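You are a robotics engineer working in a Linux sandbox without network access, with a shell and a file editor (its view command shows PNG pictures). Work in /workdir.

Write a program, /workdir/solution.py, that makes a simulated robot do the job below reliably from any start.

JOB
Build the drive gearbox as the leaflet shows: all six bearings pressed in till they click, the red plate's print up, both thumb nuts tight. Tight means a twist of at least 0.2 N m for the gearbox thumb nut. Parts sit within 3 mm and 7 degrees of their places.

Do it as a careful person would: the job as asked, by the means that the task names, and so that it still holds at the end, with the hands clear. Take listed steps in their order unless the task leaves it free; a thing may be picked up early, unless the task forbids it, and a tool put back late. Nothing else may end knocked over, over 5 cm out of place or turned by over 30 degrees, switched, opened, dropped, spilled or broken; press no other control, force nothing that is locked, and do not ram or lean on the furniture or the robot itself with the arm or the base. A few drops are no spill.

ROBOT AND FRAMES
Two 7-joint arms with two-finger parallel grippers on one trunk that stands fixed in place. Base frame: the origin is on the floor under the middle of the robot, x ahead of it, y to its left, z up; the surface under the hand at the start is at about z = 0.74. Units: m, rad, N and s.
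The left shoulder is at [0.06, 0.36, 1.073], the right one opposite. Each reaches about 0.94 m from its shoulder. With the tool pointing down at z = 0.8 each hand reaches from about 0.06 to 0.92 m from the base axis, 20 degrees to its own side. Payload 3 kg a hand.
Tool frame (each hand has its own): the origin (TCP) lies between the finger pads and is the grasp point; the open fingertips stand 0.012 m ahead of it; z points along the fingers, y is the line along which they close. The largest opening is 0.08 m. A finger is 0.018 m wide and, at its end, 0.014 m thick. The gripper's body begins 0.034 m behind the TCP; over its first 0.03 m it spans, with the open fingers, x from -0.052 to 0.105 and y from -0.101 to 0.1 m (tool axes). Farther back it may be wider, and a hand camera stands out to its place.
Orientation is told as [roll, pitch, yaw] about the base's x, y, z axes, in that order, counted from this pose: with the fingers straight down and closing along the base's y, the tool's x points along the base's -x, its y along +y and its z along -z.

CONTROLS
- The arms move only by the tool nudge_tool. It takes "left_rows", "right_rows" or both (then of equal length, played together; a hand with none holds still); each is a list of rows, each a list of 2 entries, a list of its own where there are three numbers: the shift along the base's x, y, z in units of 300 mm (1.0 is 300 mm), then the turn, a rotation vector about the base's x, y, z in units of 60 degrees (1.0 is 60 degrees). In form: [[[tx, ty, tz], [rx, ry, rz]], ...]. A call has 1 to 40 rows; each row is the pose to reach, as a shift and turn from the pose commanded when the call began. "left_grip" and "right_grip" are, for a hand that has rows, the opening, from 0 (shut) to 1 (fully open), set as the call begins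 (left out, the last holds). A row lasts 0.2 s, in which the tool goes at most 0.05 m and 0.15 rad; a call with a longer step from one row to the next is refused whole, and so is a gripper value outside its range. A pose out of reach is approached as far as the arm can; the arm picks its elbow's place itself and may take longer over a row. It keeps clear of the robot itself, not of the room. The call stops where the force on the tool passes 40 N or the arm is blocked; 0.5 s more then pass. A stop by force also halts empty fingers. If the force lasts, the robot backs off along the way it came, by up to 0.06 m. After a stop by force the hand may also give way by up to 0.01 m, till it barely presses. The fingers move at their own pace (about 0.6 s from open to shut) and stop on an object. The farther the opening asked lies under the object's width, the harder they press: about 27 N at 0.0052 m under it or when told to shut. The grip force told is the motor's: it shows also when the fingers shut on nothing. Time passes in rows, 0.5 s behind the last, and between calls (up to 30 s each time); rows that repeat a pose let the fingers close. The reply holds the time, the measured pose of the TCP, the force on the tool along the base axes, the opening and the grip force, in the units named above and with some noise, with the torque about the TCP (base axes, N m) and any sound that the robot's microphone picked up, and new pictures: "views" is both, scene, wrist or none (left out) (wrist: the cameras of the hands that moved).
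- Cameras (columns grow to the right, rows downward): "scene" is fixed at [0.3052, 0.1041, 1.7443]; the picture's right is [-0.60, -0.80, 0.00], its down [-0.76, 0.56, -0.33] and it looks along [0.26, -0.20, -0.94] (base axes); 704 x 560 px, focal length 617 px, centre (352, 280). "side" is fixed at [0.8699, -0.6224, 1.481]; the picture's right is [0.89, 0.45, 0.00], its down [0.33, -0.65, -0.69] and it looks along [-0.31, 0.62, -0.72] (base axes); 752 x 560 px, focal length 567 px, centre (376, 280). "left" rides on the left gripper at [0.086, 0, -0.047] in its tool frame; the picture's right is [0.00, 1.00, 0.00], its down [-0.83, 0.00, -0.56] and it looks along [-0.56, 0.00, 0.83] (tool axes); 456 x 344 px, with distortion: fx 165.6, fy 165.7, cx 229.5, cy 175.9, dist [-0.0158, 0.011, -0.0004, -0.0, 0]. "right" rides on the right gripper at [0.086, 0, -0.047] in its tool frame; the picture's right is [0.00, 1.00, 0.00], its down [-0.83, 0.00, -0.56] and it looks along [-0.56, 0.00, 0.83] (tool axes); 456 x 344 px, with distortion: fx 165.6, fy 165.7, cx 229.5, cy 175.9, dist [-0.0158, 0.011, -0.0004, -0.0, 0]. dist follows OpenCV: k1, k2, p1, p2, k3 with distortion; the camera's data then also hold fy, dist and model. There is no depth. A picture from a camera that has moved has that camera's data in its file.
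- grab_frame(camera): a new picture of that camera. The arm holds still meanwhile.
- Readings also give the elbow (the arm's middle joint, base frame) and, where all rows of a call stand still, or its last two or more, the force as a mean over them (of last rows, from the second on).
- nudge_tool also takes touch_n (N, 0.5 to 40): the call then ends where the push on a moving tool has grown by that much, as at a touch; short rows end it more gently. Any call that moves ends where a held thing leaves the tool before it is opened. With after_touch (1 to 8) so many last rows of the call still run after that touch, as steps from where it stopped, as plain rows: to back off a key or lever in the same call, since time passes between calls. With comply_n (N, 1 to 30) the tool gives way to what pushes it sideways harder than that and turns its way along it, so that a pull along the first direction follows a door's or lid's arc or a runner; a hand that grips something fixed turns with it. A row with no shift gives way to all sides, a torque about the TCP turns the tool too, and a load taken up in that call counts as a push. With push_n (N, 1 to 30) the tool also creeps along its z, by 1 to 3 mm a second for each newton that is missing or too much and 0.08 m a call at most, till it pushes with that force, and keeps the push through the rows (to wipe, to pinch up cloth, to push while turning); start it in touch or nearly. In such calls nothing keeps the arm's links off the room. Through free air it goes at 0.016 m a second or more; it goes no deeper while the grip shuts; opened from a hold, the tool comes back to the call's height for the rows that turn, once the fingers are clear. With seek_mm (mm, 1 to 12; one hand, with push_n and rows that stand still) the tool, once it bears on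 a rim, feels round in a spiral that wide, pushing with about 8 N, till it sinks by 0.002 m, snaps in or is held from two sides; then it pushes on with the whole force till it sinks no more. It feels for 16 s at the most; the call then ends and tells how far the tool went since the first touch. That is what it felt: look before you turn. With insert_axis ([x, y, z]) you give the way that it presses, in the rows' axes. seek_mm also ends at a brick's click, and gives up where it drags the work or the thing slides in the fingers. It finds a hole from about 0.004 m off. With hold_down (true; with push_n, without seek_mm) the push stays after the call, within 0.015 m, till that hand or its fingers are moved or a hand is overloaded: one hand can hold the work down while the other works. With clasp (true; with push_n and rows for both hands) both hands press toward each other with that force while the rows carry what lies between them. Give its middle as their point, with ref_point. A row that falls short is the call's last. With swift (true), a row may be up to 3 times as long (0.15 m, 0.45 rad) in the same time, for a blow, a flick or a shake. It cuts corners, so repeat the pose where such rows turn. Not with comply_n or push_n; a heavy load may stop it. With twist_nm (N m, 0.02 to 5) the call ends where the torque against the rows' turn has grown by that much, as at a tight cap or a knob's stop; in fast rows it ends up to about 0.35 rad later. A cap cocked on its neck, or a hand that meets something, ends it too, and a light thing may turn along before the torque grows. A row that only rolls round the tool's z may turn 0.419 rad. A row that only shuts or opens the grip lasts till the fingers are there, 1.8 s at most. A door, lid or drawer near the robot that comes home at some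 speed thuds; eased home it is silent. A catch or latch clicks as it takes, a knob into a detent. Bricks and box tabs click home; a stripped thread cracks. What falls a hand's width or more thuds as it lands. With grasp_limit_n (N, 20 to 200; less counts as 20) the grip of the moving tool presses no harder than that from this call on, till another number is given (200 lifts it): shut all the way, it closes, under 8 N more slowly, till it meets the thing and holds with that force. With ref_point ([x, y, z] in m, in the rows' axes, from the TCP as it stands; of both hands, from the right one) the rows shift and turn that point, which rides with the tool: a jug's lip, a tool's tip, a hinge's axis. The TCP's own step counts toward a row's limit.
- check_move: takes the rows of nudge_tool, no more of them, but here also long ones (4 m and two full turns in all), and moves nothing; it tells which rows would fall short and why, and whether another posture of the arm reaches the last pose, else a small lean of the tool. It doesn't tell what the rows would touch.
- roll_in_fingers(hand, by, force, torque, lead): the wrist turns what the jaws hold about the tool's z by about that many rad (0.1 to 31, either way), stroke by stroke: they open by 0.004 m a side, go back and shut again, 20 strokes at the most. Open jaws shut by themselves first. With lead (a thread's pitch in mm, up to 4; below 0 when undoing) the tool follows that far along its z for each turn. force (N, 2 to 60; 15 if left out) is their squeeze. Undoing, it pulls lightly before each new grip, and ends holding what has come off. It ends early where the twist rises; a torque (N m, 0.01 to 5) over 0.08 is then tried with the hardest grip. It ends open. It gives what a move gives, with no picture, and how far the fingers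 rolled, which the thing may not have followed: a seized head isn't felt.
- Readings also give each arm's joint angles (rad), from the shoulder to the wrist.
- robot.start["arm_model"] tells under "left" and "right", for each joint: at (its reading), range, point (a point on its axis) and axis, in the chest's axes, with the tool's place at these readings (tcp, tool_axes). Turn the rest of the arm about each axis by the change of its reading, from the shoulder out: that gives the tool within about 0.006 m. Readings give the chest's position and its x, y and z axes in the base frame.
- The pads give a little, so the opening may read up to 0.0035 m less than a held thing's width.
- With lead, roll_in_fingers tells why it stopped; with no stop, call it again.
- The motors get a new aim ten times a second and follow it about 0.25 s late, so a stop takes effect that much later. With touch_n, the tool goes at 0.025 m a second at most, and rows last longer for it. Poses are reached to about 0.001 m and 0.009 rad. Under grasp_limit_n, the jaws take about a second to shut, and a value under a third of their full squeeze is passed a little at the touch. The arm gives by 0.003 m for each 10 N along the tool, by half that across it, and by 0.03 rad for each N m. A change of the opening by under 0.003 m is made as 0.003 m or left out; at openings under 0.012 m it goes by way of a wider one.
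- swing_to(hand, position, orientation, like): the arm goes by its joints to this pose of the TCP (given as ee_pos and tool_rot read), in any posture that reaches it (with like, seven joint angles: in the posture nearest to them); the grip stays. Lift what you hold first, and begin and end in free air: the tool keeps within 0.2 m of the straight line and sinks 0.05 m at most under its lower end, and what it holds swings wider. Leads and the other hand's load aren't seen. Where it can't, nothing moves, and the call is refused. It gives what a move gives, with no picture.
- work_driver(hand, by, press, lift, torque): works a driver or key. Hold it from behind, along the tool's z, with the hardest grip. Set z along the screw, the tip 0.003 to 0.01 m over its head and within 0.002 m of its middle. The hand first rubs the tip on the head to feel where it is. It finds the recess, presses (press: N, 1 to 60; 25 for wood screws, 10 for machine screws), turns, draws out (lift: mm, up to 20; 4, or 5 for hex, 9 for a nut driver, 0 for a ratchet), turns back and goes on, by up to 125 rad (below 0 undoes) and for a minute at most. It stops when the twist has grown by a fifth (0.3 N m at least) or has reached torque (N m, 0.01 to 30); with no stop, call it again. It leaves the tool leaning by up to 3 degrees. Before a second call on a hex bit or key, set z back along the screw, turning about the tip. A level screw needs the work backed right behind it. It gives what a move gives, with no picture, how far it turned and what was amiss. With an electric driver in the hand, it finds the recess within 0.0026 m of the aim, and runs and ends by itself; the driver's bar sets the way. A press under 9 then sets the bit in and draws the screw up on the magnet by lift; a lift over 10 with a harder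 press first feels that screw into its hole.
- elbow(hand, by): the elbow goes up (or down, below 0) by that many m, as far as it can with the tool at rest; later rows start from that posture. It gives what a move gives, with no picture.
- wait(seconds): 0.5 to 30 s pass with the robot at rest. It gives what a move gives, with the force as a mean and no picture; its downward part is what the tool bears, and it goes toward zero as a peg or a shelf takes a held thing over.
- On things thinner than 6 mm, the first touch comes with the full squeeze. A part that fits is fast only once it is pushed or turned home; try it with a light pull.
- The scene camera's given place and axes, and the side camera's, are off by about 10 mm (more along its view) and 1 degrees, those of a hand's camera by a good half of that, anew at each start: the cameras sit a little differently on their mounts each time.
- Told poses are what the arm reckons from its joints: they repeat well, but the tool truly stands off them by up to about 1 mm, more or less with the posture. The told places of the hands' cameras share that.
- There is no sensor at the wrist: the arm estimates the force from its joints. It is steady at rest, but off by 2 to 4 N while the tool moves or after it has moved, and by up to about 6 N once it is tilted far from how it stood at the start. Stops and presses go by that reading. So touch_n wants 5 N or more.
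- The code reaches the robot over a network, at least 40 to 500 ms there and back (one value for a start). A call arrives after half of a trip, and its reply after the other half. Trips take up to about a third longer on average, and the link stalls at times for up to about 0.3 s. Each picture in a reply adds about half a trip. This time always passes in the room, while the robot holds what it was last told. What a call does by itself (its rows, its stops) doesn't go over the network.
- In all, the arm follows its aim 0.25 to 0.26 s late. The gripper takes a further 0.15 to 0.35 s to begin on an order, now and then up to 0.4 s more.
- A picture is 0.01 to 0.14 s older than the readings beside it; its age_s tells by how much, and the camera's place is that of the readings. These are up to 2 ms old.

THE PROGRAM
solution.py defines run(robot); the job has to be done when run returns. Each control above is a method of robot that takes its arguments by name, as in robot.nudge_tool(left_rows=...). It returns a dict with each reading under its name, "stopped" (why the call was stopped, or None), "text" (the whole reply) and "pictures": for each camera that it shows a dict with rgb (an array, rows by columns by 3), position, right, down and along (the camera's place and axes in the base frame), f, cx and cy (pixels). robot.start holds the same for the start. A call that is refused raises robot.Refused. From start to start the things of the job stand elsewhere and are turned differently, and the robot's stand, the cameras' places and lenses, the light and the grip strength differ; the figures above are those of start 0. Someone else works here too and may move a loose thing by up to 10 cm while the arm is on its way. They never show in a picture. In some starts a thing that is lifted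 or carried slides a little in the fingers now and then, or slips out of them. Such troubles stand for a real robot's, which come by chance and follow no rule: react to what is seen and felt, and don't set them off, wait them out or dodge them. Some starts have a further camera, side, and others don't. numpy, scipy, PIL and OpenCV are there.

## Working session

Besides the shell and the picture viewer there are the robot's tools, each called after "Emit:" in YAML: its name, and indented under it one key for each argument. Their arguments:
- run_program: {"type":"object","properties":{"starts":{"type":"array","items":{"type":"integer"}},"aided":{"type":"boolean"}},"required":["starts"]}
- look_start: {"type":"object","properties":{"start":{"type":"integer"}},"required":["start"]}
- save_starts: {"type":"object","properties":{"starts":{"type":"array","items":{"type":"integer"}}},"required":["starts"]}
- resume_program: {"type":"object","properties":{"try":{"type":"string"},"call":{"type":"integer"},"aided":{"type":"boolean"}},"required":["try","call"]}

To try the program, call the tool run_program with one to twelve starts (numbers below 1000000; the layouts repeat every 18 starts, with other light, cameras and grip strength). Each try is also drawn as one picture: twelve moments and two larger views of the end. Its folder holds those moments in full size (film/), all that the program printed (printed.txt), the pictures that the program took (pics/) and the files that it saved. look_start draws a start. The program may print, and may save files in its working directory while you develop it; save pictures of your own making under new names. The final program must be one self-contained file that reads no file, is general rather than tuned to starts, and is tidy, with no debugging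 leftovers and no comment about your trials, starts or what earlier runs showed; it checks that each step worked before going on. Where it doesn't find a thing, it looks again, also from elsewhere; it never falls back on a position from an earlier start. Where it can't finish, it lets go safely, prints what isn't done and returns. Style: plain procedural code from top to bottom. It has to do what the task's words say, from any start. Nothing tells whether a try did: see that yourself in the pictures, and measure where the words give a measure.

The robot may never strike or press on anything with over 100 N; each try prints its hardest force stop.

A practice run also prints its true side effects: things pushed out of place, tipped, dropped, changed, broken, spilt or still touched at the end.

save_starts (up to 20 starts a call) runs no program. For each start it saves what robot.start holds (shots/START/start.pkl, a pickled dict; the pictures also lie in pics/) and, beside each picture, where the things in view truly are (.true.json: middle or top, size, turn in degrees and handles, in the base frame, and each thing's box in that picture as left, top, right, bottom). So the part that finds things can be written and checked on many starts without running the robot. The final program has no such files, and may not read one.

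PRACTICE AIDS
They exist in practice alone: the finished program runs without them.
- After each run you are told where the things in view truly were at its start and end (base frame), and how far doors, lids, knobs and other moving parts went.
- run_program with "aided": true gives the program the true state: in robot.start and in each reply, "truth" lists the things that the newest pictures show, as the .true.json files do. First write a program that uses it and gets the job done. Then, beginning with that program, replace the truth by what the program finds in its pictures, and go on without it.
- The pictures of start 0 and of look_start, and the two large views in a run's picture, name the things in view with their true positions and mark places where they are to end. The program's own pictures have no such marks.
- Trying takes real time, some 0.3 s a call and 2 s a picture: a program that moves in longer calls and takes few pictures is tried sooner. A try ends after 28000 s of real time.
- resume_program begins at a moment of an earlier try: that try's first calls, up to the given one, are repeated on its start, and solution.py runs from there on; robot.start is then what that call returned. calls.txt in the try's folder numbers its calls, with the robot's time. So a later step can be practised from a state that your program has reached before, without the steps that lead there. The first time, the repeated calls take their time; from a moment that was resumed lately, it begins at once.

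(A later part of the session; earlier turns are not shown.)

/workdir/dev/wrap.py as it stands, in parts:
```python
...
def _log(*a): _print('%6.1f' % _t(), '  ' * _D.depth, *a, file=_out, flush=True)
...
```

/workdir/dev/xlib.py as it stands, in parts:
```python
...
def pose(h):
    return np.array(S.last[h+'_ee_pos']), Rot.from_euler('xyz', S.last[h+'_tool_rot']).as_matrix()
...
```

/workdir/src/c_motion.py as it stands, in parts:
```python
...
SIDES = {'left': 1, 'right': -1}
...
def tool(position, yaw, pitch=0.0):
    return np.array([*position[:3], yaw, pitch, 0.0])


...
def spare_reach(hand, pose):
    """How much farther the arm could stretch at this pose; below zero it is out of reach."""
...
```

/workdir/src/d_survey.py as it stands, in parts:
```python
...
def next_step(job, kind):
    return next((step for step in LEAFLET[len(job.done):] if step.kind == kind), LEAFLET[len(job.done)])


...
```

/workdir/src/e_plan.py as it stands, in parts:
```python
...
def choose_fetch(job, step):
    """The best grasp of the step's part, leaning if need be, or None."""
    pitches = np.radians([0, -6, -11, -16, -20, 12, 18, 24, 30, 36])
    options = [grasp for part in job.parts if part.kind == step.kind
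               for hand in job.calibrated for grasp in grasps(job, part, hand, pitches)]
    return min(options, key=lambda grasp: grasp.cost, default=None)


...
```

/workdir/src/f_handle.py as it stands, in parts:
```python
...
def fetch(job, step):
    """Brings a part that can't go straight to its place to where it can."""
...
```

```bash
cd /workdir; cat src/c_motion.py; cat dev/t45.py
```

```text
# ---------------------------------------------------------------- moving
# A tool pose is x, y, z, yaw (not wrapped), pitch and roll. A positive pitch lifts the camera.

SIDES = {'left': 1, 'right': -1}
FAST, CARRY, NEAR, SLOW = 0.24, 0.16, 0.04, 0.0075   # m/s
HEADROOM = 12 * MM            # under a part that is carried
TIPS = 12.4 * MM              # from the TCP to the fingertips
WRIST_TURN = (-3.2, 1.6)      # the part of the last joint's range in which the arm keeps its posture
# Boxes round the hand, in the tool's axes: least and greatest x, least and greatest |y|, front z.
# The y of the fingers counts from the pad.
FINGER = np.array([[-9, 9, 0, 14.5, 12.4], [-10, 10, 0, 17, -4], [-10, 10, 0, 21, -10], [-11, 11, 0, 27, -19]]) * MM
PALM = np.array([[-20, 20, -101, 101, -30.5], [-52, 105, -23, 23, -45], [-33, 33, -101, 101, -45],
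                 [-60, 60, -60, 60, -100]]) * MM


class Setback(Exception):
    """Something went otherwise than planned, and the step has to be begun anew."""


def tool(position, yaw, pitch=0.0):
    return np.array([*position[:3], yaw, pitch, 0.0])


def at_height(pose, z):
    return np.array([*pose[:2], z, *pose[3:]])


def turn_of(pose):
    return Rotation.from_euler('xyz', pose[:2:-1])


def tool_axes(pose):
    return turn_of(pose).as_matrix() * [-1, 1, -1]


def shoulder_of(hand):
    return np.array([0.06, 0.36 * SIDES[hand], 1.073])


def outward(hand, position):
    """The yaw that points from the shoulder to this place."""
    return np.arctan2(*(position[:2] - shoulder_of(hand)[:2])[::-1])


def yaws_at(hand, position, count=19):
    """The yaws that the hand can take at this place, from the least to the greatest."""
    return np.sort(outward(hand, position) + SIDES[hand] * np.linspace(*WRIST_TURN, count))


def spare_reach(hand, pose):
    """How much farther the arm could stretch at this pose; below zero it is out of reach."""
    axis = tool_axes(pose)[:, 2]
    flange = pose[:3] - 0.207 * axis - shoulder_of(hand)
    along = flange @ axis
    stretch = np.hypot(along, np.linalg.norm(flange - along * axis) - 0.088)
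    fold = np.hypot(*flange[:2]) - 0.28
    across = min(0.34, pose[0] - 0.18) + SIDES[hand] * pose[1]   # farther over, it would meet the other arm
    return min(0.712 - stretch, 3 * fold, across)


def within_reach(hand, pose, spare):
    """The pose, drawn in toward the middle of the arm's range till so much reach is to spare."""
    pose = pose.copy()
    for _ in range(200):
        if spare_reach(hand, pose) >= spare:
            break
        pose[:2] += 0.01 * ([0.55, 0.25 * SIDES[hand]] - pose[:2])
    return pose


def lowest_height(pitch):
    """The least height of the TCP at which the hand keeps off the table."""
    finger, palm = ((boxes[:, 4:] * np.cos(pitch) - boxes[:, :2] * np.sin(pitch)).max() for boxes in (FINGER, PALM))
    return TABLE + max(finger + 1.5 * MM, palm + 3 * MM)


def clearance(points, pose, opening):
    """The least distance from the hand to the points, which are the tops of things."""
    near = points[np.hypot(*(points[:, :2] - pose[:2]).T) < 0.17 + 0.12 * abs(pose[4])]
    if abs(pose[4]) > 0.1:   # a leaning hand can also meet the sides of things
        near = np.vstack([near[near[:, 2] - drop > TABLE] - [0, 0, drop] for drop in np.arange(0, 0.06, 0.008)])
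    x, y, z = ((near - pose[:3]) @ tool_axes(pose)).T
    boxes = np.vstack([FINGER + [0, 0, opening / 2, opening / 2, 0], PALM])[:, :, None]
    gaps = np.array([np.maximum(boxes[:, 0] - x, x - boxes[:, 1]),
                     np.maximum(boxes[:, 2] - abs(y), abs(y) - boxes[:, 3]), z - boxes[:, 4]])
    return (np.linalg.norm(np.maximum(gaps, 0), axis=0) + np.minimum(gaps.max(axis=0), 0)).min(initial=0.1)


def note(job, reply):
    job.read.update(reply)
    job.heard += str(reply.get('heard', ''))


def where(job, hand):
    """The measured pose of the tool."""
    roll, pitch, yaw = job.read[hand + '_tool_rot']
    near = job.aim[hand][3]
    return np.array([*job.read[hand + '_ee_pos'], near + wrapped(yaw - near), pitch, roll])


def move(job, hand, *legs, opening=None, turn_rate=0.7, rest=0, **options):
    """Takes the tool along legs of (pose, speed). Returns whether a touch or a twist ended it."""
    poses = [job.aim[hand]]
    for goal, speed in legs:
        change = goal - poses[-1]
        seconds = max(np.linalg.norm(change[:3]) / speed, np.linalg.norm(change[3:]) / turn_rate)
        poses += list(np.linspace(poses[-1], goal, 2 + int(seconds / 0.2))[1:])
    poses = poses[1:] + poses[-1:] * max(rest, not legs)
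    if opening is not None:
        options[hand + '_grip'] = min(opening / 0.08, 1)
    for first in range(0, len(poses), 40):
        start, some = job.aim[hand], poses[first:first + 40]
        rows = [[((pose - start)[:3] / 0.3).tolist(),
                 ((turn_of(pose) * turn_of(start).inv()).as_rotvec() / (np.pi / 3)).tolist()] for pose in some]
        reply = job.robot.nudge_tool(**{hand + '_rows': rows}, **options)
        note(job, reply)
        job.aim[hand] = some[-1]
        miss = where(job, hand) - some[-1]
        short = max(np.linalg.norm(miss[:3]) / (8 * MM), abs(miss[3:]).max() / 0.15) * ('out of reach' in reply['text'])
        if not reply['stopped'] and short < 0.25:
            continue
        job.aim[hand] = (start + some[-1]) / 2
        job.aim[hand] = where(job, hand)
        if not reply['stopped'] and short < 1:
            continue
        if not reply['stopped']:
            job.cramped = True
            raise Setback('the arm fell short')
        if 'left the tool' in reply['stopped'] or not options.keys() & {'touch_n', 'seek_mm'}:
            raise Setback(reply['stopped'])
        if 'touch_n' in options:
            job.aim[hand] = at_height(start, job.aim[hand][2])
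        return True
    return False


def settle(job, hand, goal, within, speed=NEAR):
    """Goes to a pose and takes out what the joints' friction leaves."""
    move(job, hand, (goal, speed), rest=1)
    for _ in range(3):
        error = goal - where(job, hand)
        if np.hypot(*error[:2]) < within:
            return
        move(job, hand, (job.aim[hand] + error * [0.6, 0.6, 0.5, 0.6, 0, 0], NEAR))


def feel_down(job, hand, z):
    """Sinks slowly to z or till something bears the tool; returns the height that it reached."""
    move(job, hand, (at_height(job.aim[hand], z), SLOW), touch_n=7)
    return where(job, hand)[2]


def set_fingers(job, hand, opening):
    """Opens or shuts the fingers, and returns the width at which they stand."""
    move(job, hand, opening=opening, rest=2)
    return job.read[hand + '_grip_width']


def rise(job, z=0.84):
    move(job, job.busy, (at_height(job.aim[job.busy], max(job.aim[job.busy][2], z)), CARRY / 2))


def swing(job, hand, pose):
    """Takes the arm by its joints to an upright pose, in its usual posture."""
    ahead = outward(hand, pose)
    like = [-SIDES[hand] * ahead, -0.4, 0, 2.5, 0, 1.0, SIDES[hand] * (pose[3] - ahead)]
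    note(job, job.robot.swing_to(hand=hand, position=pose[:3].tolist(), orientation=[0, 0, pose[3]], like=like))
    job.aim[hand], job.cramped = pose, False
    job.aim[hand] = where(job, hand)


def unwind(job):
    """Gets the arm out of the cramped posture in which a leaning grasp may have left it."""
    hand, here = job.busy, job.aim[job.busy]
    if (job.cramped or abs(job.read[hand + '_joint angles'][4]) > 1.6) and here[2] > 0.775:
        job.cramped = False
        swing(job, hand, within_reach(hand, tool([*here[:2], max(here[2] + 0.03, 0.93)], outward(hand, here)), 0.03))


def park(job):
    """Takes the hand that is at work out of the way and out of the scene camera's view."""
    hand = job.busy
    if hand:
        here = job.aim[hand]
        rest = tool([0.3, 0.53 * SIDES[hand], 1.0], 0)
        if here[2] < 0.97:
            inward = np.r_[(shoulder_of(hand) - here[:3])[:2] * (spare_reach(hand, here) < 0.06) / 15, 0, 0, 0, 0]
            move(job, hand, (at_height(here, max(here[2], 0.85)), CARRY / 2), (at_height(here + inward, 0.98), FAST))
        try:
            swing(job, hand, rest)
        except job.robot.Refused:
            move(job, hand, (rest, FAST))
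        job.busy = None


def held_points(job, pose):
    """Points all over the held part when the tool is at this pose."""
    return placed(job.held.body @ about_y(pose[4] - job.held.pitch).T, pose)


def lifted(job, pose, points, opening, margin):
    """The pose, raised till the hand and what it holds are clear of the points."""
    pose = at_height(pose, max(pose[2], lowest_height(pose[4]) + margin))
    if job.held:
        body = held_points(job, pose)
        near = points[np.hypot(*(points[:, :2] - pose[:2]).T) < 0.14]
        under = cKDTree(body[:, :2]).query(near[:, :2], distance_upper_bound=1.5 * margin)[0] < 1
        pose[2] += max(near[under, 2].max(initial=TABLE + 6 * MM) + HEADROOM - body[:, 2].min(), 0)
    while clearance(points, pose, opening) < margin:
        pose[2] += 3 * MM
    return pose


def route(job, hand, start, goal, points):
    """The corners of a way on which the held part keeps over the bare table where it can."""
    grid = np.mgrid[0.28:0.93:0.01, -0.55:0.56:0.01].reshape(2, -1).T
    gaps = cKDTree(points[:, :2]).query(grid)[0] - np.hypot(*job.held.body[:, :2].T).max()
    distance = np.hypot(*(grid - shoulder_of(hand)[:2]).T)
    tolls = 1 + 5 * ramp(gaps, 0.025, 0.005) + 100 * ((distance > 0.77) | (distance < 0.3))
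    nodes = cKDTree(grid)
    one, other = nodes.query_pairs(0.023, output_type='ndarray').T
    costs = np.hypot(*(grid[one] - grid[other]).T) * (tolls[one] + tolls[other])
    first, last = nodes.query([start[:2], goal[:2]])[1]
    _, following = dijkstra(csr_matrix((costs, (one, other)), shape=(len(grid),) * 2), False, last, True)
    way = [first]
    while way[-1] != last:
        way.append(following[way[-1]])
    return cv2.approxPolyDP(grid[way].astype(np.float32), 0.008, False)[1:-1, 0]


def travel(job, hand, goal, opening=None, margin=10 * MM):
    """Goes to a pose over everything that stands between, and no higher than that takes."""
    if job.busy != hand:
        park(job)
    job.busy = hand
    points, start = obstacles(job), job.aim[hand]
    width = max(opening or 0, job.read[hand + '_grip_width'])
    roundabout = job.held and job.held.kind != 'plate' and not start[4:].round(1).any() and margin >= 10 * MM
    corners = np.array([start[:2], *(route(job, hand, start, goal, points) if roundabout else []), goal[:2]])
    lengths = np.r_[0, np.cumsum(np.hypot(*np.diff(corners, axis=0).T) + 1e-6)]
    count = 2 + int(max(lengths[-1] / (1.5 * margin), np.linalg.norm((goal - start)[3:]) / 0.2))
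    path = np.linspace(start, goal, count)
    path[:, :2] = np.array([np.interp(np.linspace(0, lengths[-1], count), lengths, side) for side in corners.T]).T
    path[:, 2] = np.minimum(path[:, 2], goal[2] if job.held else np.inf)
    spare = min(0.01, spare_reach(hand, start), spare_reach(hand, goal)) - 3 * MM
    path[1:-1] = np.reshape([within_reach(hand, pose, spare) for pose in path[1:-1]], (-1, 6))
    heights = np.array([lifted(job, pose, points, width, margin)[2] for pose in path])
    heights = ndimage.maximum_filter1d(heights, 3 if job.held else 1)
    peak = heights.argmax()
    path[:, 2] = np.r_[np.maximum.accumulate(heights[:peak]), np.maximum.accumulate(heights[peak:][::-1])[::-1]]
    speed = CARRY if job.held else FAST
    legs = [(path[0], speed / 2)] if path[0, 2] > start[2] + MM else []
    bends = np.r_[abs(np.diff(path[:, :3], 2, axis=0)).max(axis=1, initial=0) > MM, True]
    legs += [(pose, speed) for pose in path[1:][bends]] + [(goal, speed / 2)]
    move(job, hand, *legs, opening=opening)


def lean_to(job, hand, goal, opening=None, margin=10 * MM):
    """Travels to a pose of another pitch. The hand leans only on the spot, lest its wrist flip over."""
    start = job.aim[hand]
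    for pose in (start, goal):
        upright = tool(pose, pose[3])
        if min(abs(pose[4]), abs(goal[4] - start[4])) > 0.1 and spare_reach(hand, upright) > 0.02:
            width = max(opening or 0, job.read[hand + '_grip_width'])
            travel(job, hand, lifted(job, upright, obstacles(job), width, 10 * MM), opening)
            unwind(job)
    travel(job, hand, goal, opening, margin)


def hand_view(job, hand):
    """What the hand's camera sees once the arm is at rest, and which pixels the hand itself covers."""
    move(job, hand)
    view = as_view(job.robot.grab_frame(camera=hand)['pictures'][hand], job.errors[hand])
    view.hand = hand_mask(view, where(job, hand), job.read[hand + '_grip_width'])
    return view


def hand_mask(view, pose, opening):
    jaw = opening / 2 / MM
    side = np.array([[9, jaw + 15, 12.4], [10, jaw + 22, -10], [11, jaw + 28, -19], [20, jaw + 40, -30.5],
                     [20, 101, -30.5], [20, 101, -45]]) * MM
    outline = project(view, pose[:3] + np.vstack([side, side[::-1] * [1, -1, 1]]) @ tool_axes(pose).T)
    covered = cv2.fillPoly(np.zeros(view.picture['rgb'].shape[:2], np.uint8), [outline.round().astype(np.int32)], 1)
    return cv2.dilate(covered, np.ones((9, 9)))


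def held_pose(job, pose):
    """The pose of the held part when the tool is at this pose."""
    return np.r_[placed(job.held.offset[:3], pose), pose[3] + job.held.offset[3]]


def tool_for(offset, pose, pitch):
    """The tool's pose that puts a part, which lies at this offset from the TCP, at this pose."""
    yaw = pose[3] - offset[3]
    return tool(pose[:3] - about_z(yaw) @ offset[:3], yaw, pitch)
import sys,time; sys.path.insert(0,'/workdir/dev')
from replay import *
L=getlog('030_start235'); job=job_at(L,44); parts=[SimpleNamespace(kind=k,pose=p,score=1) for k,p in L[44]['parts']]; job.base_known=True; job.last_seen={}; job.done=[]; job.errors['scene']=np.array(eval(sys.argv[1]))/1000
read_scene(job); job.parts=parts; job.done=LEAFLET[:9]
part=[p for p in parts if p.kind=='spacer'][0]; part.pose[0]=0.903; kit=KIT['spacer']; hand='right'; points=obstacles(job,part)
yaws=yaws_at(hand,part.pose); print('     ',*['%7.2f'%y for y in yaws[::2]])
for deg in (-35,-30,-25,-20,-16,-11,0,18,24,30,36,42,48):
    pitch=np.radians(deg); rise_=max(kit.hold-12*MM*abs(np.sin(pitch)),lowest_height(pitch)-part.pose[2]); row=[]
    for yaw in yaws[::2]:
        pose=tool_for(np.array([-7.5*MM*np.sin(pitch),0,-rise_,-yaw]),part.pose,pitch)
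        above=points[points[:,2]>max(part.pose[2],pose[2]-TIPS-4*MM)]
        row.append('%3.0f/%3.0f'%(1000*spare_reach(hand,pose),1000*clearance(above,pose,kit.width+0.01)))
    print(deg,'%.0f'%(rise_*1000),*row)
v=as_view(job.scenes[-1],job.errors['scene']); im=cv2.resize(v.picture['rgb'][...,::-1],None,fx=1.6,fy=1.6)
for p,q in zip(project(v,job.clutter*[1,1,0]+[0,0,TABLE]),job.clutter):
    h=q[2]-TABLE; cv2.circle(im,tuple((p*1.6).round().astype(int).tolist()),1,(255,0,0) if h<0.005 else (0,255,0) if h<0.016 else (0,255,255) if h<0.035 else (0,0,255),-1)
cv2.imwrite('/workdir/v/a.png',im)
```

```bash
cd /workdir; cat dev/x4.py | head -40; cat dev/wrap.py; cat build.sh; cat dev/r.sh dev/s.sh; cat /tmp/cfg.py
```

```text
# forced drops
_XR = SimpleNamespace(rng=None, plan=None, travels=0, seen=set())
_take, _travel, _move = take, travel, move
def take(job, grasp):
    _take(job, grasp)
    if _XR.rng is None: _XR.rng = np.random.default_rng(int(abs(job.robot.start['right_ee_pos'][0]) * 1e5))
    n = len(job.done); first = n not in _XR.seen; _XR.seen.add(n); _XR.travels = 0; r = _XR.rng
    _XR.plan = (int(r.random() < _XGLIDE) + 1, r.uniform(0.15, 1)) if first and r.random() < _XP(n) else None
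def travel(job, hand, goal, opening=None, margin=10 * MM):
    global move
    _XR.travels += 1
    if not (job.held and _XR.plan and _XR.plan[0] == _XR.travels): return _travel(job, hand, goal, opening, margin)
    share = _XR.plan[1]; _XR.plan = None
    def cut(job, hand, *legs, **k):
        global move
        move = _move
        poses, slow = [job.aim[hand]], 6 if _XR.travels == 2 else 1
        for g, speed in legs:
            c = g - poses[-1]; poses += list(np.linspace(poses[-1], g, 2 + int(slow * max(np.linalg.norm(c[:3]) / speed, np.linalg.norm(c[3:]) / 0.7) / 0.2))[1:])
        i = max(int(share * len(poses)) - 2, 1)
        move(job, hand, *[(p, 9) for p in poses[1:i]], turn_rate=9)
        move(job, hand, *[(p, 9) for p in poses[i:i + 4]], turn_rate=9, opening=job.held.width + 7 * MM, rest=1)
        _log('FORCED', job.held.kind, _XR.travels, '%.2f' % share, where(job, hand) * 1e3)
        set_fingers(job, hand, 0)
        raise Setback('forced drop')
    move = cut
    try: _travel(job, hand, goal, opening, margin)
    finally: move = _move


# ======== development logging (not part of the final program)
import pickle as _pk, functools as _ft, traceback as _tb, time as _tm
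np.set_printoptions(precision=1, suppress=True, linewidth=200)
_out = open('out.txt', 'w'); _LOG = []; _D = SimpleNamespace(job=None, depth=0, truth=None, calls=0)
_print = print
def _t(): return _D.job.read['time'] if _D.job else 0
def _log(*a): _print('%6.1f' % _t(), '  ' * _D.depth, *a, file=_out, flush=True)
def print(*a): _log('PRINT', *a)
def _f(v):
    if isinstance(v, np.ndarray): return str(v * 1000) if v.size <= 8 else 'arr'
    if isinstance(v, (tuple, list)): return '(' + ' '.join(map(_f, v[:4])) + ')'
    if isinstance(v, (float, np.floating)): return '%.4g' % v
    if isinstance(v, SimpleNamespace):
        if hasattr(v, 'robot') or hasattr(v, 'picture'): return ''
        if hasattr(v, 'spot'): return v.kind + '@' + v.spot
        if hasattr(v, 'part'): return '%s/%s%s c%.1f' % (v.part.kind, v.hand, _f(v.pose), getattr(v, 'cost', 0))
        if hasattr(v, 'final'): return '%s%s final %.2f c%.1f' % (v.hand, _f(v.pose), v.final, v.cost)
        if hasattr(v, 'kind'): return v.kind
        if hasattr(v, 'view'): return ''
    return '' if callable(v) else str(v)[:60]
def _wrap(name, before):
    fn = globals().get(name)
    if fn is None: return
    @_ft.wraps(fn)
    def w(*a, **k):
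        if a and hasattr(a[0], 'robot'): _D.job = a[0]
        if before: _log('>', name, *[_f(x) for x in a if _f(x)]); _D.depth += 1
        try: r = fn(*a, **k)
        finally: _D.depth -= before
        if name == 'find_lie': pass
        elif not before: _log('=', name, *[_f(x) for x in a if _f(x) not in ('', 'arr')], '->', _f(r))
        elif r is not None: _log('<', name, _f(r))
        j = _D.job
        if name == 'read_scene': _log('base', _f(j.base), '|', '; '.join('%s %.0f %.0f %.2f' % (p.kind, p.pose[0] * 1e3, p.pose[1] * 1e3, p.score) for p in j.parts))
        if name in ('calibrate', 'get_bearings'): _log('errors', {k: v * 1000 for k, v in j.errors.items()})
        if name == 'take': _log('offset', _f(j.held.offset), _f(j.held.width))
        if name == 'finish': _log('DONE', len(j.done), _f(a[1]), _truth(j, a[1]))
        if name == 'find_lie': a = a[1:]; r0 = r; r = (r[1], r[2], r[0]); _log('LIE', a[1], r[0] * 1e3, 'tilt %.0f head %.0f score %.2f' % (np.degrees(np.arccos(np.clip(r[1][2, 2], -1, 1))), np.degrees(np.arctan2(r[1][1, 2], r[1][0, 2])), r[2]), [(t['centre'], t['tilt'], t['yaw']) for t in _D.truth or [] if t['name'].split()[-1] == a[1].split()[-1] and np.linalg.norm(t['centre'] - r[0]) < 0.03]); _LOG[-1]['lie'] = (a[1], r); r = r0
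        if name in ('survey', 'search'): _dump()
        return r
    globals()[name] = w
def _truth(j, s):
    p = placed(s.at, j.base)
    return [(t['name'], t['centre'], t['foot_top_z'], t['yaw'], t['tilt']) for t in _D.truth or [] if np.hypot(*(t['centre'][:2] - p[:2])) < 0.012 and t['name'].split()[-1] in s.kind]
_seen = set()
def _new(l):
    key = ''.join(c for c in l if not c.isdigit()); new = key not in _seen or l.startswith('heard'); _seen.add(key); return new
_CAP = globals().get('_CAP', 1700)
def _dump(): _pk.dump(_LOG, open('log.pkl', 'wb'))
class _Robot:
    def __init__(s, r): s.r = r; s.start = r.start; s.Refused = r.Refused
    def __getattr__(s, n):
        def call(**k):
            if _t() > _CAP: raise RuntimeError('time cap')
            r = getattr(s.r, n)(**k); j = _D.job; _D.calls += 1
            if r.get('truth'): _D.truth = r['truth']
            if n == 'grab_frame':
                c = k['camera']; p = dict(r['pictures'][c]); p['rgb'] = cv2.imencode('.jpg', p['rgb'], [1, 98, cv2.IMWRITE_JPEG_SAMPLING_FACTOR, cv2.IMWRITE_JPEG_SAMPLING_FACTOR_444])[1]
                _LOG.append(dict(cam=c, pic=p, t=_t(), tag=_tb.extract_stack()[-3].name if c != 'scene' else 'scene', truth=r.get('truth'), err=j.errors.get(c), base=j.base, done=len(j.done),
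                                 held=j.held and (j.held.kind, j.held.offset.copy()), tool=where(j, c) if c != 'scene' else None, w=j.read.get(c + '_grip_width'), parts=[(q.kind, q.pose.copy()) for q in j.parts]))
                _log('# picture', len(_LOG) - 1, c, 'call', _D.calls)
            elif n in ('nudge_tool', 'swing_to', 'wait', 'roll_in_fingers'):
                h = k.get('hand') or ('left' if 'left_rows' in k else 'right' if 'right_rows' in k else j.busy)
                extra = [(l[:300] if _new(l) else l[:18]) for l in r['text'].split('\n') if not l.startswith(('left_', 'right_', 'chest', 'time:', 'left joints', 'right joints', 'stops so far'))]
                _log('.', h[0], len(k.get(h + '_rows', [])), {a: b for a, b in k.items() if a in ('touch_n', 'twist_nm', 'push_n')} or '', np.array(r[h + '_ee_pos']) * 1000, np.array(r[h + '_tool_rot']) * 1000,
                     'F', np.array(r[h + '_contact_force']), 'T%.2f w%.1f g%.0f' % (r[h + '_wrist_torque'][2], r[h + '_grip_width'] * 1000, r[h + '_gripper_force']), 'q', np.array(r[h + '_joint angles'])[[2, 4, 5, 6]], extra or '')
            return r
        return call
for _n in 'search survey read_scene calibrate get_bearings find_base look_at take put_down fetch aim_at enter slide_home press_bearing install tighten swing recover let_go look_for retrieve rescue resume finish'.split(): _wrap(_n, 1)
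for _n in 'find_part find_slab align is_seated choose choose_fetch choose_rescue free_place find_lie new_places'.split(): _wrap(_n, 0)
_run = run
def run(robot):
    try: _run(_Robot(robot))
    except Exception: _log(_tb.format_exc()); _print(_tb.format_exc()[-60:])
    finally: _log('CPU %.0f' % _tm.process_time()); _dump()
#!/bin/sh
# build.sh            -> final program;  build.sh dev [extra.py] -> with logging
cd /workdir; cat src/*.py > solution.py
if [ "$1" = dev ]; then shift; cat "$@" dev/wrap.py >> solution.py; fi
python dev/names.py; wc -l solution.py
#!/bin/sh
# r.sh RUN [t0 t1]: compact story
awk -v a=${2:-0} -v b=${3:-9999} '$1+0>=a && $1+0<=b' /workdir/runs/$1/out.txt | grep -E "PRINT|DONE|FORCED|LIE|choose_rescue|CPU|PROBE" | grep -v "forced drop" | sed -E 's/  */ /g; s/(DONE [0-9]+) .*/\1/; s/\[ /[/g; s/^ ([0-9]*)\.[0-9]/\1/; s/\(the readings.*//; s/; the commanded.*//; s/choose_rescue [a-z ]*\[[^]]*\]/rescue/; s/(FORCED [a-z ]* [12]) .*/\1/; s/ head -?[0-9]*//' | sed -E 's/score 0 /score /' | cut -c1-${W:-130}
#!/bin/sh
# s.sh RUN from to [all]  : log between sim times; compact unless 'all'
f=$(ls -d /workdir/runs/$1 | head -1)/out.txt
if [ -n "$4" ]; then awk -v a=$2 -v b=$3 '$1+0>=a && $1+0<=b' $f | grep -v '= align' | sed 's/  */ /g; s/ q \[[^]]*\]//' | cut -c1-170
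else awk -v a=$2 -v b=$3 '$1+0>=a && $1+0<=b' $f | grep -E 'install|TRUTH|PRINT|height_err|fetch|recover|put_down|tighten' | grep -v '< install True' | sed 's/  */ /g' | cut -c1-200; fi
_CAP = 2800
```

```bash
cd /workdir; cat src/d_survey.py
```

```text
# ---------------------------------------------------------------- finding the things

WORK_MIDDLE, WORK_HALF = (0.62, 0.02), (0.36, 0.52)
CELL = 2.5 * MM
SURE = 2.0   # the score of a part that was seen from near by


def built_solids(job, kinds=KIT):
    """The base and those of its parts that are of these kinds, in the base's frame."""
    return np.vstack([KIT['base'].shape] + [shifted(KIT[done.kind].shape, done.at + [0, 0, done.seat])
                                            for done in job.done if done.kind in kinds])


def known_things(job, without=None):
    """The gearbox and the loose parts, as pairs of solids and their pose."""
    return [(built_solids(job), at_height(job.base, TABLE))] + [(KIT[part.kind].shape, part.pose)
                                                                 for part in job.parts if part is not without]


def obstacles(job, without=None):
    """Points on the tops of all that stands on the table."""
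    known = [placed(tops(solids), pose) for solids, pose in known_things(job, without)]
    return np.vstack([job.clutter, job.stand, *known])


def lacking(job, kind):
    """How many parts of this kind are still needed and not in sight or in the hand."""
    have = job.parts + ([job.held] if job.held else [])
    return sum(s.kind == kind for s in LEAFLET[len(job.done):]) - sum(part.kind == kind for part in have)


def next_step(job, kind):
    return next((step for step in LEAFLET[len(job.done):] if step.kind == kind), LEAFLET[len(job.done)])


def spot_of(job, step, height):
    """The pose of the step's part when its foot is at this height over its place."""
    return np.r_[placed(step.at, job.base)[:2], TABLE + height, job.base[3]]


def scan(view, kinds, middle, half):
    """The places in a picture that look like upright parts of these kinds."""
    found, tile = [], max(0.025, 0.08 * (view.eye[2] - TABLE))
    for x in middle[0] + np.arange(tile - half[0], half[0], 2 * tile):
        for y in middle[1] + np.arange(tile - half[1], half[1], 2 * tile):
            for kind in kinds:
                foot = RACK if kind == 'long shaft' else TABLE
                score, xs, ys = match_part(view, kind, (x, y), tile + 3 * MM, foot, 1.25 * MM)
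                peaks = (score == cv2.dilate(score, np.ones((11, 11)))) & (score > 0.2)
                found += [SimpleNamespace(kind=kind, pose=np.array([xs[i], ys[j], foot, 0]), score=score[i, j])
                          for i, j in np.argwhere(peaks[1:-1, 1:-1]) + 1]
    return found


def missed(job, kind, place):
    """How often a part of this kind was sought at this place in vain."""
    return sum(miss.kind == kind and np.hypot(*(place[:2] - miss.pose[:2])) < 0.015 for miss in job.misses)


def adopt(job, candidates):
    """Takes the likeliest candidates for the parts that are lacking."""
    for part in candidates:
        part.score -= 0.35 * missed(job, part.kind, part.pose)
    for part in sorted(candidates, key=lambda part: -part.score):
        place, margin = part.pose[:3], KIT[part.kind].radius - 3 * MM
        taken = any(covers(KIT[other.kind].shape, other.pose, place, margin) for other in job.parts)
        on_base = covers(KIT['base'].shape, job.base, place, margin)
        if lacking(job, part.kind) > 0 and part.score > 0.25 and not (taken or on_base):
            job.parts.append(part)


def large_things(view, maps, cells):
    """Masks of what is larger than any small part, and of the wooden rack."""
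    labels, _ = ndimage.label(maps['thing'] > 0.4)
    spans = [max(side.stop - side.start for side in box) for box in ndimage.find_objects(labels)]
    large = np.array([0, *spans])[labels] * CELL > 0.07
    wood = maps['seen'] & (maps['thing'] < 0.2) & ~ndimage.binary_dilation(large, iterations=3)
    warmth = np.where(wood, maps['warmth'], 0)
    warmth = np.clip(warmth - ndimage.median_filter(warmth, (1, 61)), 0, 0.1)
    outline = shape([0, 0, 68, 15, 4, 0, 29])[0]
    (i, j), angle, score = match_outline(warmth, CELL, outline)
    middle = cells[i, j] + (view.eye - cells[i, j]) * 0.02 / (view.eye[2] - TABLE)
    x, y, _ = np.moveaxis((cells - middle) @ about_z(angle), -1, 0)
    return large, (outside(outline, x, y) < 2 * MM) & (score > 0.03)


def cell_of(cells, points):
    index = np.round((np.asarray(points)[..., :2] - cells[0, 0, :2]) / CELL).astype(int)
    return tuple(np.moveaxis(np.clip(index, 0, np.array(cells.shape[:2]) - 1), -1, 0))


def find_clutter(job, view, cells, large, rack, maps):
    """Points on the tops of the things that are not known parts of the kit."""
    unseen = ~maps['seen']
    small, _ = ndimage.label(ndimage.binary_opening((maps['thing'] > 0.5) & ~large, np.ones((3, 3))))
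    for thing in [SimpleNamespace(kind='base', pose=job.base), *job.parts]:
        seen_at = cells + (view.eye - cells) * min(KIT[thing.kind].height, 0.03) / (view.eye[2] - TABLE)
        margin = {'base': 0.022, 'plate': 0.012}.get(thing.kind, 0.004)
        own = covers(KIT[thing.kind].shape, thing.pose, seen_at, margin)
        large = large & ~own
        small[np.isin(small, small[own])] = 0
    large = ndimage.binary_closing(large, np.ones((3, 3))) | large
    off_table = large & (cells[..., 0] < 0.34)
    sheet = large & ~off_table & ndimage.maximum_filter(ndimage.uniform_filter(1.0 * (large | unseen), 55) > 0.9, 75)
    box = ndimage.binary_erosion(large, iterations=7)
    low = np.select([off_table, box, sheet, large, rack, small > 0, unseen],
                    [0, 0.052, 0.02, 0.012, 0.029, 0.014, 0], -1)

    # The largest things are taken to lean back from their near edge, as the leaflet does.
    run = np.zeros(large.shape)
    for row in range(1, len(run)):
        run[row] = (ndimage.maximum_filter1d(run[row - 1], 3) + CELL) * sheet[row]
    rays = view.eye - cells[sheet]
    high = cells[sheet] + rays * (1.73 * run[sheet] / (rays[:, 2] - 1.73 * rays[:, 0]))[:, None] + [0, 0, 0.012]
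    flat = (cells + low[..., None] * [0, 0, 1])[::2, ::2][low[::2, ::2] >= 0]
    return np.vstack([flat, high[sheet[cell_of(cells, high)] & (high[:, 2] < 0.95)][::3]])


def find_gearbox(job, view, guess, within):
    """The pose of the base near the guess, going by the plate once that covers it; and its score."""
    plate = next((done for done in job.done if done.kind == 'plate'), None)
    if plate:
        pose, score = find_slab(view, 'plate', [*guess[:2], TABLE + plate.seat], within)
    else:
        pose, score = find_slab(view, 'base', [*guess[:2], TABLE], within, ('bronze',) * bool(job.done))
    if job.done and np.cos(pose[3] - job.base[3]) < 0:
        pose[:3] = placed([2 * KIT['base'].shape[0, 0], 0, 0], pose)
        pose[3] += np.pi
    return at_height(pose, TABLE), score


def silhouettes(view, things):
    """The pixels that the things cover, and a margin round them."""
    mask = np.zeros(view.hand.shape, np.uint8)
    for solids, pose in things:
        points = placed(np.vstack([tops(solids), tops(solids) * [1, 1, 0]]), pose)
        cv2.fillConvexPoly(mask, cv2.convexHull(project(view, points).round().astype(np.int32)), 1)
    return ndimage.binary_dilation(mask, iterations=3)


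def compare_scene(job):
    """The scene's view, with maps of the things that are new since the first picture, old, or gone."""
    first, view = (as_view(job.scenes[k], job.errors['scene']) for k in (0, -1))
    before, view.colours = (colour_maps(tones(each), each.hand == 0) for each in (first, view))
    then, now = (cv2.GaussianBlur(each.picture['rgb'].astype(np.float32), (0, 0), 1) for each in (first, view))
    shade = np.clip(64 * (now.sum(axis=2) + 20) / (then.sum(axis=2) + 20), 1, 255).astype(np.uint8)
    then *= cv2.medianBlur(shade, 51)[..., None] / 64   # the arms' shadows may have moved
    changed = np.linalg.norm(now - then, axis=2) > 0.2 * (np.maximum(now, then).max(axis=2) + 40)
    changed |= view.colours['thing'] > ndimage.maximum_filter(before['thing'], 3) + 0.3
    changed |= silhouettes(view, job.touched)
    view.things = things = ndimage.binary_fill_holes(view.colours['thing'] > 0.3)
    view.new = ndimage.binary_fill_holes(changed & things)
    view.gone = changed & ~ndimage.binary_dilation(things, iterations=3)
    old = things & ~ndimage.binary_dilation(changed, iterations=2) & ~silhouettes(view, known_things(job)[:1])
    view.old = np.pad(old[1:-1, 1:-1], 1).astype(np.float32)
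    return view


def marked(view, mask, part):
    """Whether the mask is set where the view shows the part's top."""
    top = part.pose[:3] + [0, 0, KIT[part.kind].height]
    return bool(sample(mask.astype(np.uint8), project(view, [[top]]), cv2.INTER_NEAREST))


def read_scene(job):
    """Finds the base, the parts that stand as they were laid out, and all else that is in the way."""
    if not job.base_known:
        job.base, _ = find_gearbox(job, as_view(job.scenes[-1], job.errors['scene']), (0.55, -0.04), 0.33)
    view = compare_scene(job)
    job.parts = [part for part in job.parts if part.score == SURE]
    if lacking(job, 'plate') > 0:
        pose, score = find_slab(view, 'plate', [0.62, -0.04, STAND], 0.3)
        plate = SimpleNamespace(kind='plate', pose=pose, score=score)
        if score > 0.5 and not marked(view, view.new, plate):
            job.parts.append(plate)
            job.stand = placed(tops(shape([3.2, 0, 92, 36, 6, 0, 13])), at_height(pose, TABLE))

    maps = top_view(view, np.add(WORK_MIDDLE, (0.05, 0)), np.add(WORK_HALF, (0.12, 0.1)), TABLE, CELL)
    cells = np.stack(np.broadcast_arrays(maps['x'][:, None], maps['y'], TABLE), -1)
    large, rack = large_things(view, maps, cells)
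    beside_large = ndimage.binary_dilation(large, iterations=4)
    kinds = [kind for kind in KIT if kind != 'plate' and lacking(job, kind) > 0]
    candidates = scan(view, kinds, WORK_MIDDLE, WORK_HALF)
    for part in candidates:
        cell = cell_of(cells, part.pose)
        part.score -= 0.3 * (beside_large[cell] and part.score < 0.8)
        part.score -= 0.25 * {'short shaft': rack[cell], 'long shaft': not rack[cell]}.get(part.kind, 0)
    adopt(job, [part for part in candidates if not marked(view, view.new, part)])
    job.clutter = find_clutter(job, view, cells, large, rack, maps)


def photograph(job):
    """Takes a picture of the scene without the arms, and keeps it beside the first one."""
    park(job)
    job.scenes[1:] = [job.robot.grab_frame(camera='scene')['pictures']['scene']]


def survey(job):
    photograph(job)
    read_scene(job)
    job.surveyed = True


def camera_error(sightings, point, spread):
    """The camera's error and the point's x, y that best explain the (picture, pixel) sightings."""
    def misses(guess):
        seen = [project(as_view(picture, guess[:6]), [*guess[6:], point[2]]) - pixel for picture, pixel in sightings]
        return np.r_[np.concatenate(seen) / 0.15, guess[:6] / spread]
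    fit = least_squares(misses, np.r_[np.zeros(6), point[:2]], x_scale=0.01)
    return fit.x[:6], np.array([*fit.x[6:], point[2]]), abs(fit.fun[:-6]).max() * 0.15


def calibrate(job, hand):
    """Learns how the hand's camera sits, by looking at one bearing from several sides."""
    def awkwardness(part):
        pose = tool([*part.pose[:2], 0.83], 0)
        others = obstacles(job, part)
        distance = np.hypot(*(others[:, :2] - pose[:2]).T)
        return (max(0.08 - spare_reach(hand, pose), 0) * 100 + (distance[others[:, 2] > 0.82].min(initial=1) < 0.19) * 5
                + max(0.04 - distance.min(), 0) * 100 + (part.kind != 'bearing') * 2 - 5 * part.score
                - spare_reach(hand, pose))

    part = min((part for part in job.parts if part.kind in ('bearing', 'spacer', 'nut')), key=awkwardness)
    lift = np.array([0, 0, KIT[part.kind].height])
    spread = np.array([0.006, 0.006, 0.012, 0.012, 0.012, 0.012])
    top, sightings, middle = part.pose[:3] + lift, [], part.pose[:3]
    yaws = yaws_at(hand, top, 25)[::-SIDES[hand]]
    job.errors[hand], job.surveyed = np.zeros(6), False
    for turn, ahead, aside, z in ((5, 0, 0, 0.92), (4, 0.04, 0, 0.83), (8, 0, 0.07, 0.83), (8, 0, -0.07, 0.83),
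                                  (8, 0, 0, 0.83), (15, 0, 0, 0.83), (21, 0, 0, 0.83)):
        travel(job, hand, tool(placed([ahead, aside, 0], [*top[:2], z, yaws[turn]]), yaws[turn]), opening=0.06)
        view = hand_view(job, hand)
        pose, score = find_part(view, part.kind, top - lift, 0.012 if sightings else 0.03)
        if score < 0.62:
            job.misses.append(part)
            raise Setback(f'no {part.kind} where the scene camera saw one')
        sightings.append((view.picture, project(view, pose[:3] + lift)))
        job.errors[hand], top, worst = camera_error(sightings, top, spread)
    for _ in range(2):
        views = [as_view(picture, job.errors[hand]) for picture, _ in sightings]
        poses = [align(view, KIT[part.kind].shape, [*top - lift, 0], [2 * MM, 2 * MM, 0, 0])[0] for view in views]
        sightings = [(view.picture, project(view, pose[:3] + lift)) for view, pose in zip(views, poses)]
        job.errors[hand], top, worst = camera_error(sightings, top, spread)
    if worst > 0.9:
        job.misses.append(part)
        raise Setback(f"the views of the {hand} hand's camera disagree")
    job.landmarks.append((project(as_view(job.scenes[-1], job.errors['scene']), middle + lift), top))
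    job.calibrated.append(hand)
    job.surveyed = True


def fit_base(job, view, spread=7 * MM):
    """Measures the base anew in a hand's picture; returns whether it was there."""
    hiding = built_solids(job)
    if job.held:
        pose = held_pose(job, where(job, job.busy))
        inside = (pose[:3] - job.base[:3]) @ about_z(job.base[3])
        hiding = np.vstack([hiding, shifted(KIT[job.held.kind].shape, inside)])
    hiding = hiding + [0, 0, 0, 0, 0.4 * MM, 0, 0]
    crisp = built_solids(job, ('bearing', 'plate'))
    pose, _ = align(view, crisp, [*job.base[:2], TABLE, job.base[3]], [spread, spread, 0, spread / 0.15], hiding)
    pose, contrast = align(view, crisp, pose, [1.5 * MM, 1.5 * MM, 2 * MM, 0.01], hiding)
    if contrast > 0.1:
        job.base = pose
    return contrast > 0.1


def nearest_hand(job, place):
    return max(job.calibrated, key=lambda hand: min(spare_reach(hand, tool(place, 0)), 0.15) + 0.1 * (hand == job.busy)
               + 0.03 * whim(job))


def find_base(job):
    """Looks at the whole base from near by, to learn its place and which end is which."""
    hand = nearest_hand(job, job.base)
    yaw = min(yaws_at(hand, job.base), key=lambda yaw: abs(np.cos(yaw - job.base[3])) + 0.1 * abs(yaw))
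    travel(job, hand, tool(placed([0.02, 0, 0.13], [*job.base[:3], yaw]), yaw))
    view = hand_view(job, hand)
    job.base, score = find_gearbox(job, view, job.base, 0.03)
    job.base_known = score > 0.4 and fit_base(job, view)
    if not job.base_known:
        job.surveyed = False
        raise Setback('no base where the scene camera saw it')


def correct_scene(job, rough, measured):
    """Corrects the scene camera by the landmarks and by the base, which it showed at the rough pose."""
    ends = np.array([[-0.0877, 0, 0.014], [0.0923, 0, 0.014]])
    seen = project(as_view(job.scenes[-1], job.errors['scene']),
                   placed(ends[::1 if np.cos(rough[3] - measured[3]) > 0 else -1], rough))
    pixels, points = map(np.array, zip(*job.landmarks, *zip(seen, placed(ends, measured))))
    job.errors['scene'] = least_squares(
        lambda error: np.r_[(project(as_view(job.scenes[-1], error), points) - pixels).ravel(), error / 0.015],
        np.zeros(6), x_scale=0.01, loss='soft_l1').x
    read_scene(job)


def get_bearings(job):
    """Calibrates the hands' cameras, and corrects the scene camera by what they measure."""
    if not job.calibrated:   # a first look from high up takes out most of the scene camera's error
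        travel(job, 'left', within_reach('left', tool([*job.base[:2], 0.95], outward('left', job.base)), 0.02))
        pose, score = find_gearbox(job, hand_view(job, 'left'), job.base, 0.1)
        if score > 0.5:
            correct_scene(job, job.base, pose)
    for hand in SIDES:
        if hand not in job.calibrated:
            calibrate(job, hand)
    rough = job.base
    find_base(job)
    correct_scene(job, rough, job.base)
    job.oriented = True
```

```bash
cd /workdir; cp -r src dev/src_ctx10; sed -i 's/pitches = np.radians(\[0, -6, -11, -16, -20, 12, 18, 24, 30, 36\])/pitches = np.radians([0, -6, -11, -16, -20, -25, -30, 12, 18, 24, 30, 36, 42, 48])/' src/e_plan.py; grep -n "pitches = " src/e_plan.py
cat > dev/x8.py <<'EOF'

# fetch the far parts first
_install = install
def install(job, step):
    far = [p for p in job.parts if max(spare_reach(h, tool([*p.pose[:2], 0.757], 0)) for h in SIDES) < 0 and p.kind != 'plate']
    if far and not job.done:
        _log('FAR', far[0].kind, far[0].pose * 1e3)
        keep = [p for p in job.parts if p.kind == far[0].kind and p is not far[0]]
        job.parts = [p for p in job.parts if not any(p is k for k in keep)]
        try: return fetch(job, next_step(job, far[0].kind))
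        finally: job.parts += keep
    if len(job.done) >= 1: raise RuntimeError('experiment over')
    _install(job, step)
EOF
echo "_CAP = 420" > /tmp/cfg8.py; ./build.sh dev /tmp/cfg8.py dev/x8.py
```

```text
86:    pitches = np.radians([0, -6, -11, -16, -20, -25, -30, 12, 18, 24, 30, 36, 42, 48])
unused globals []
long lines 1
2033 solution.py
```

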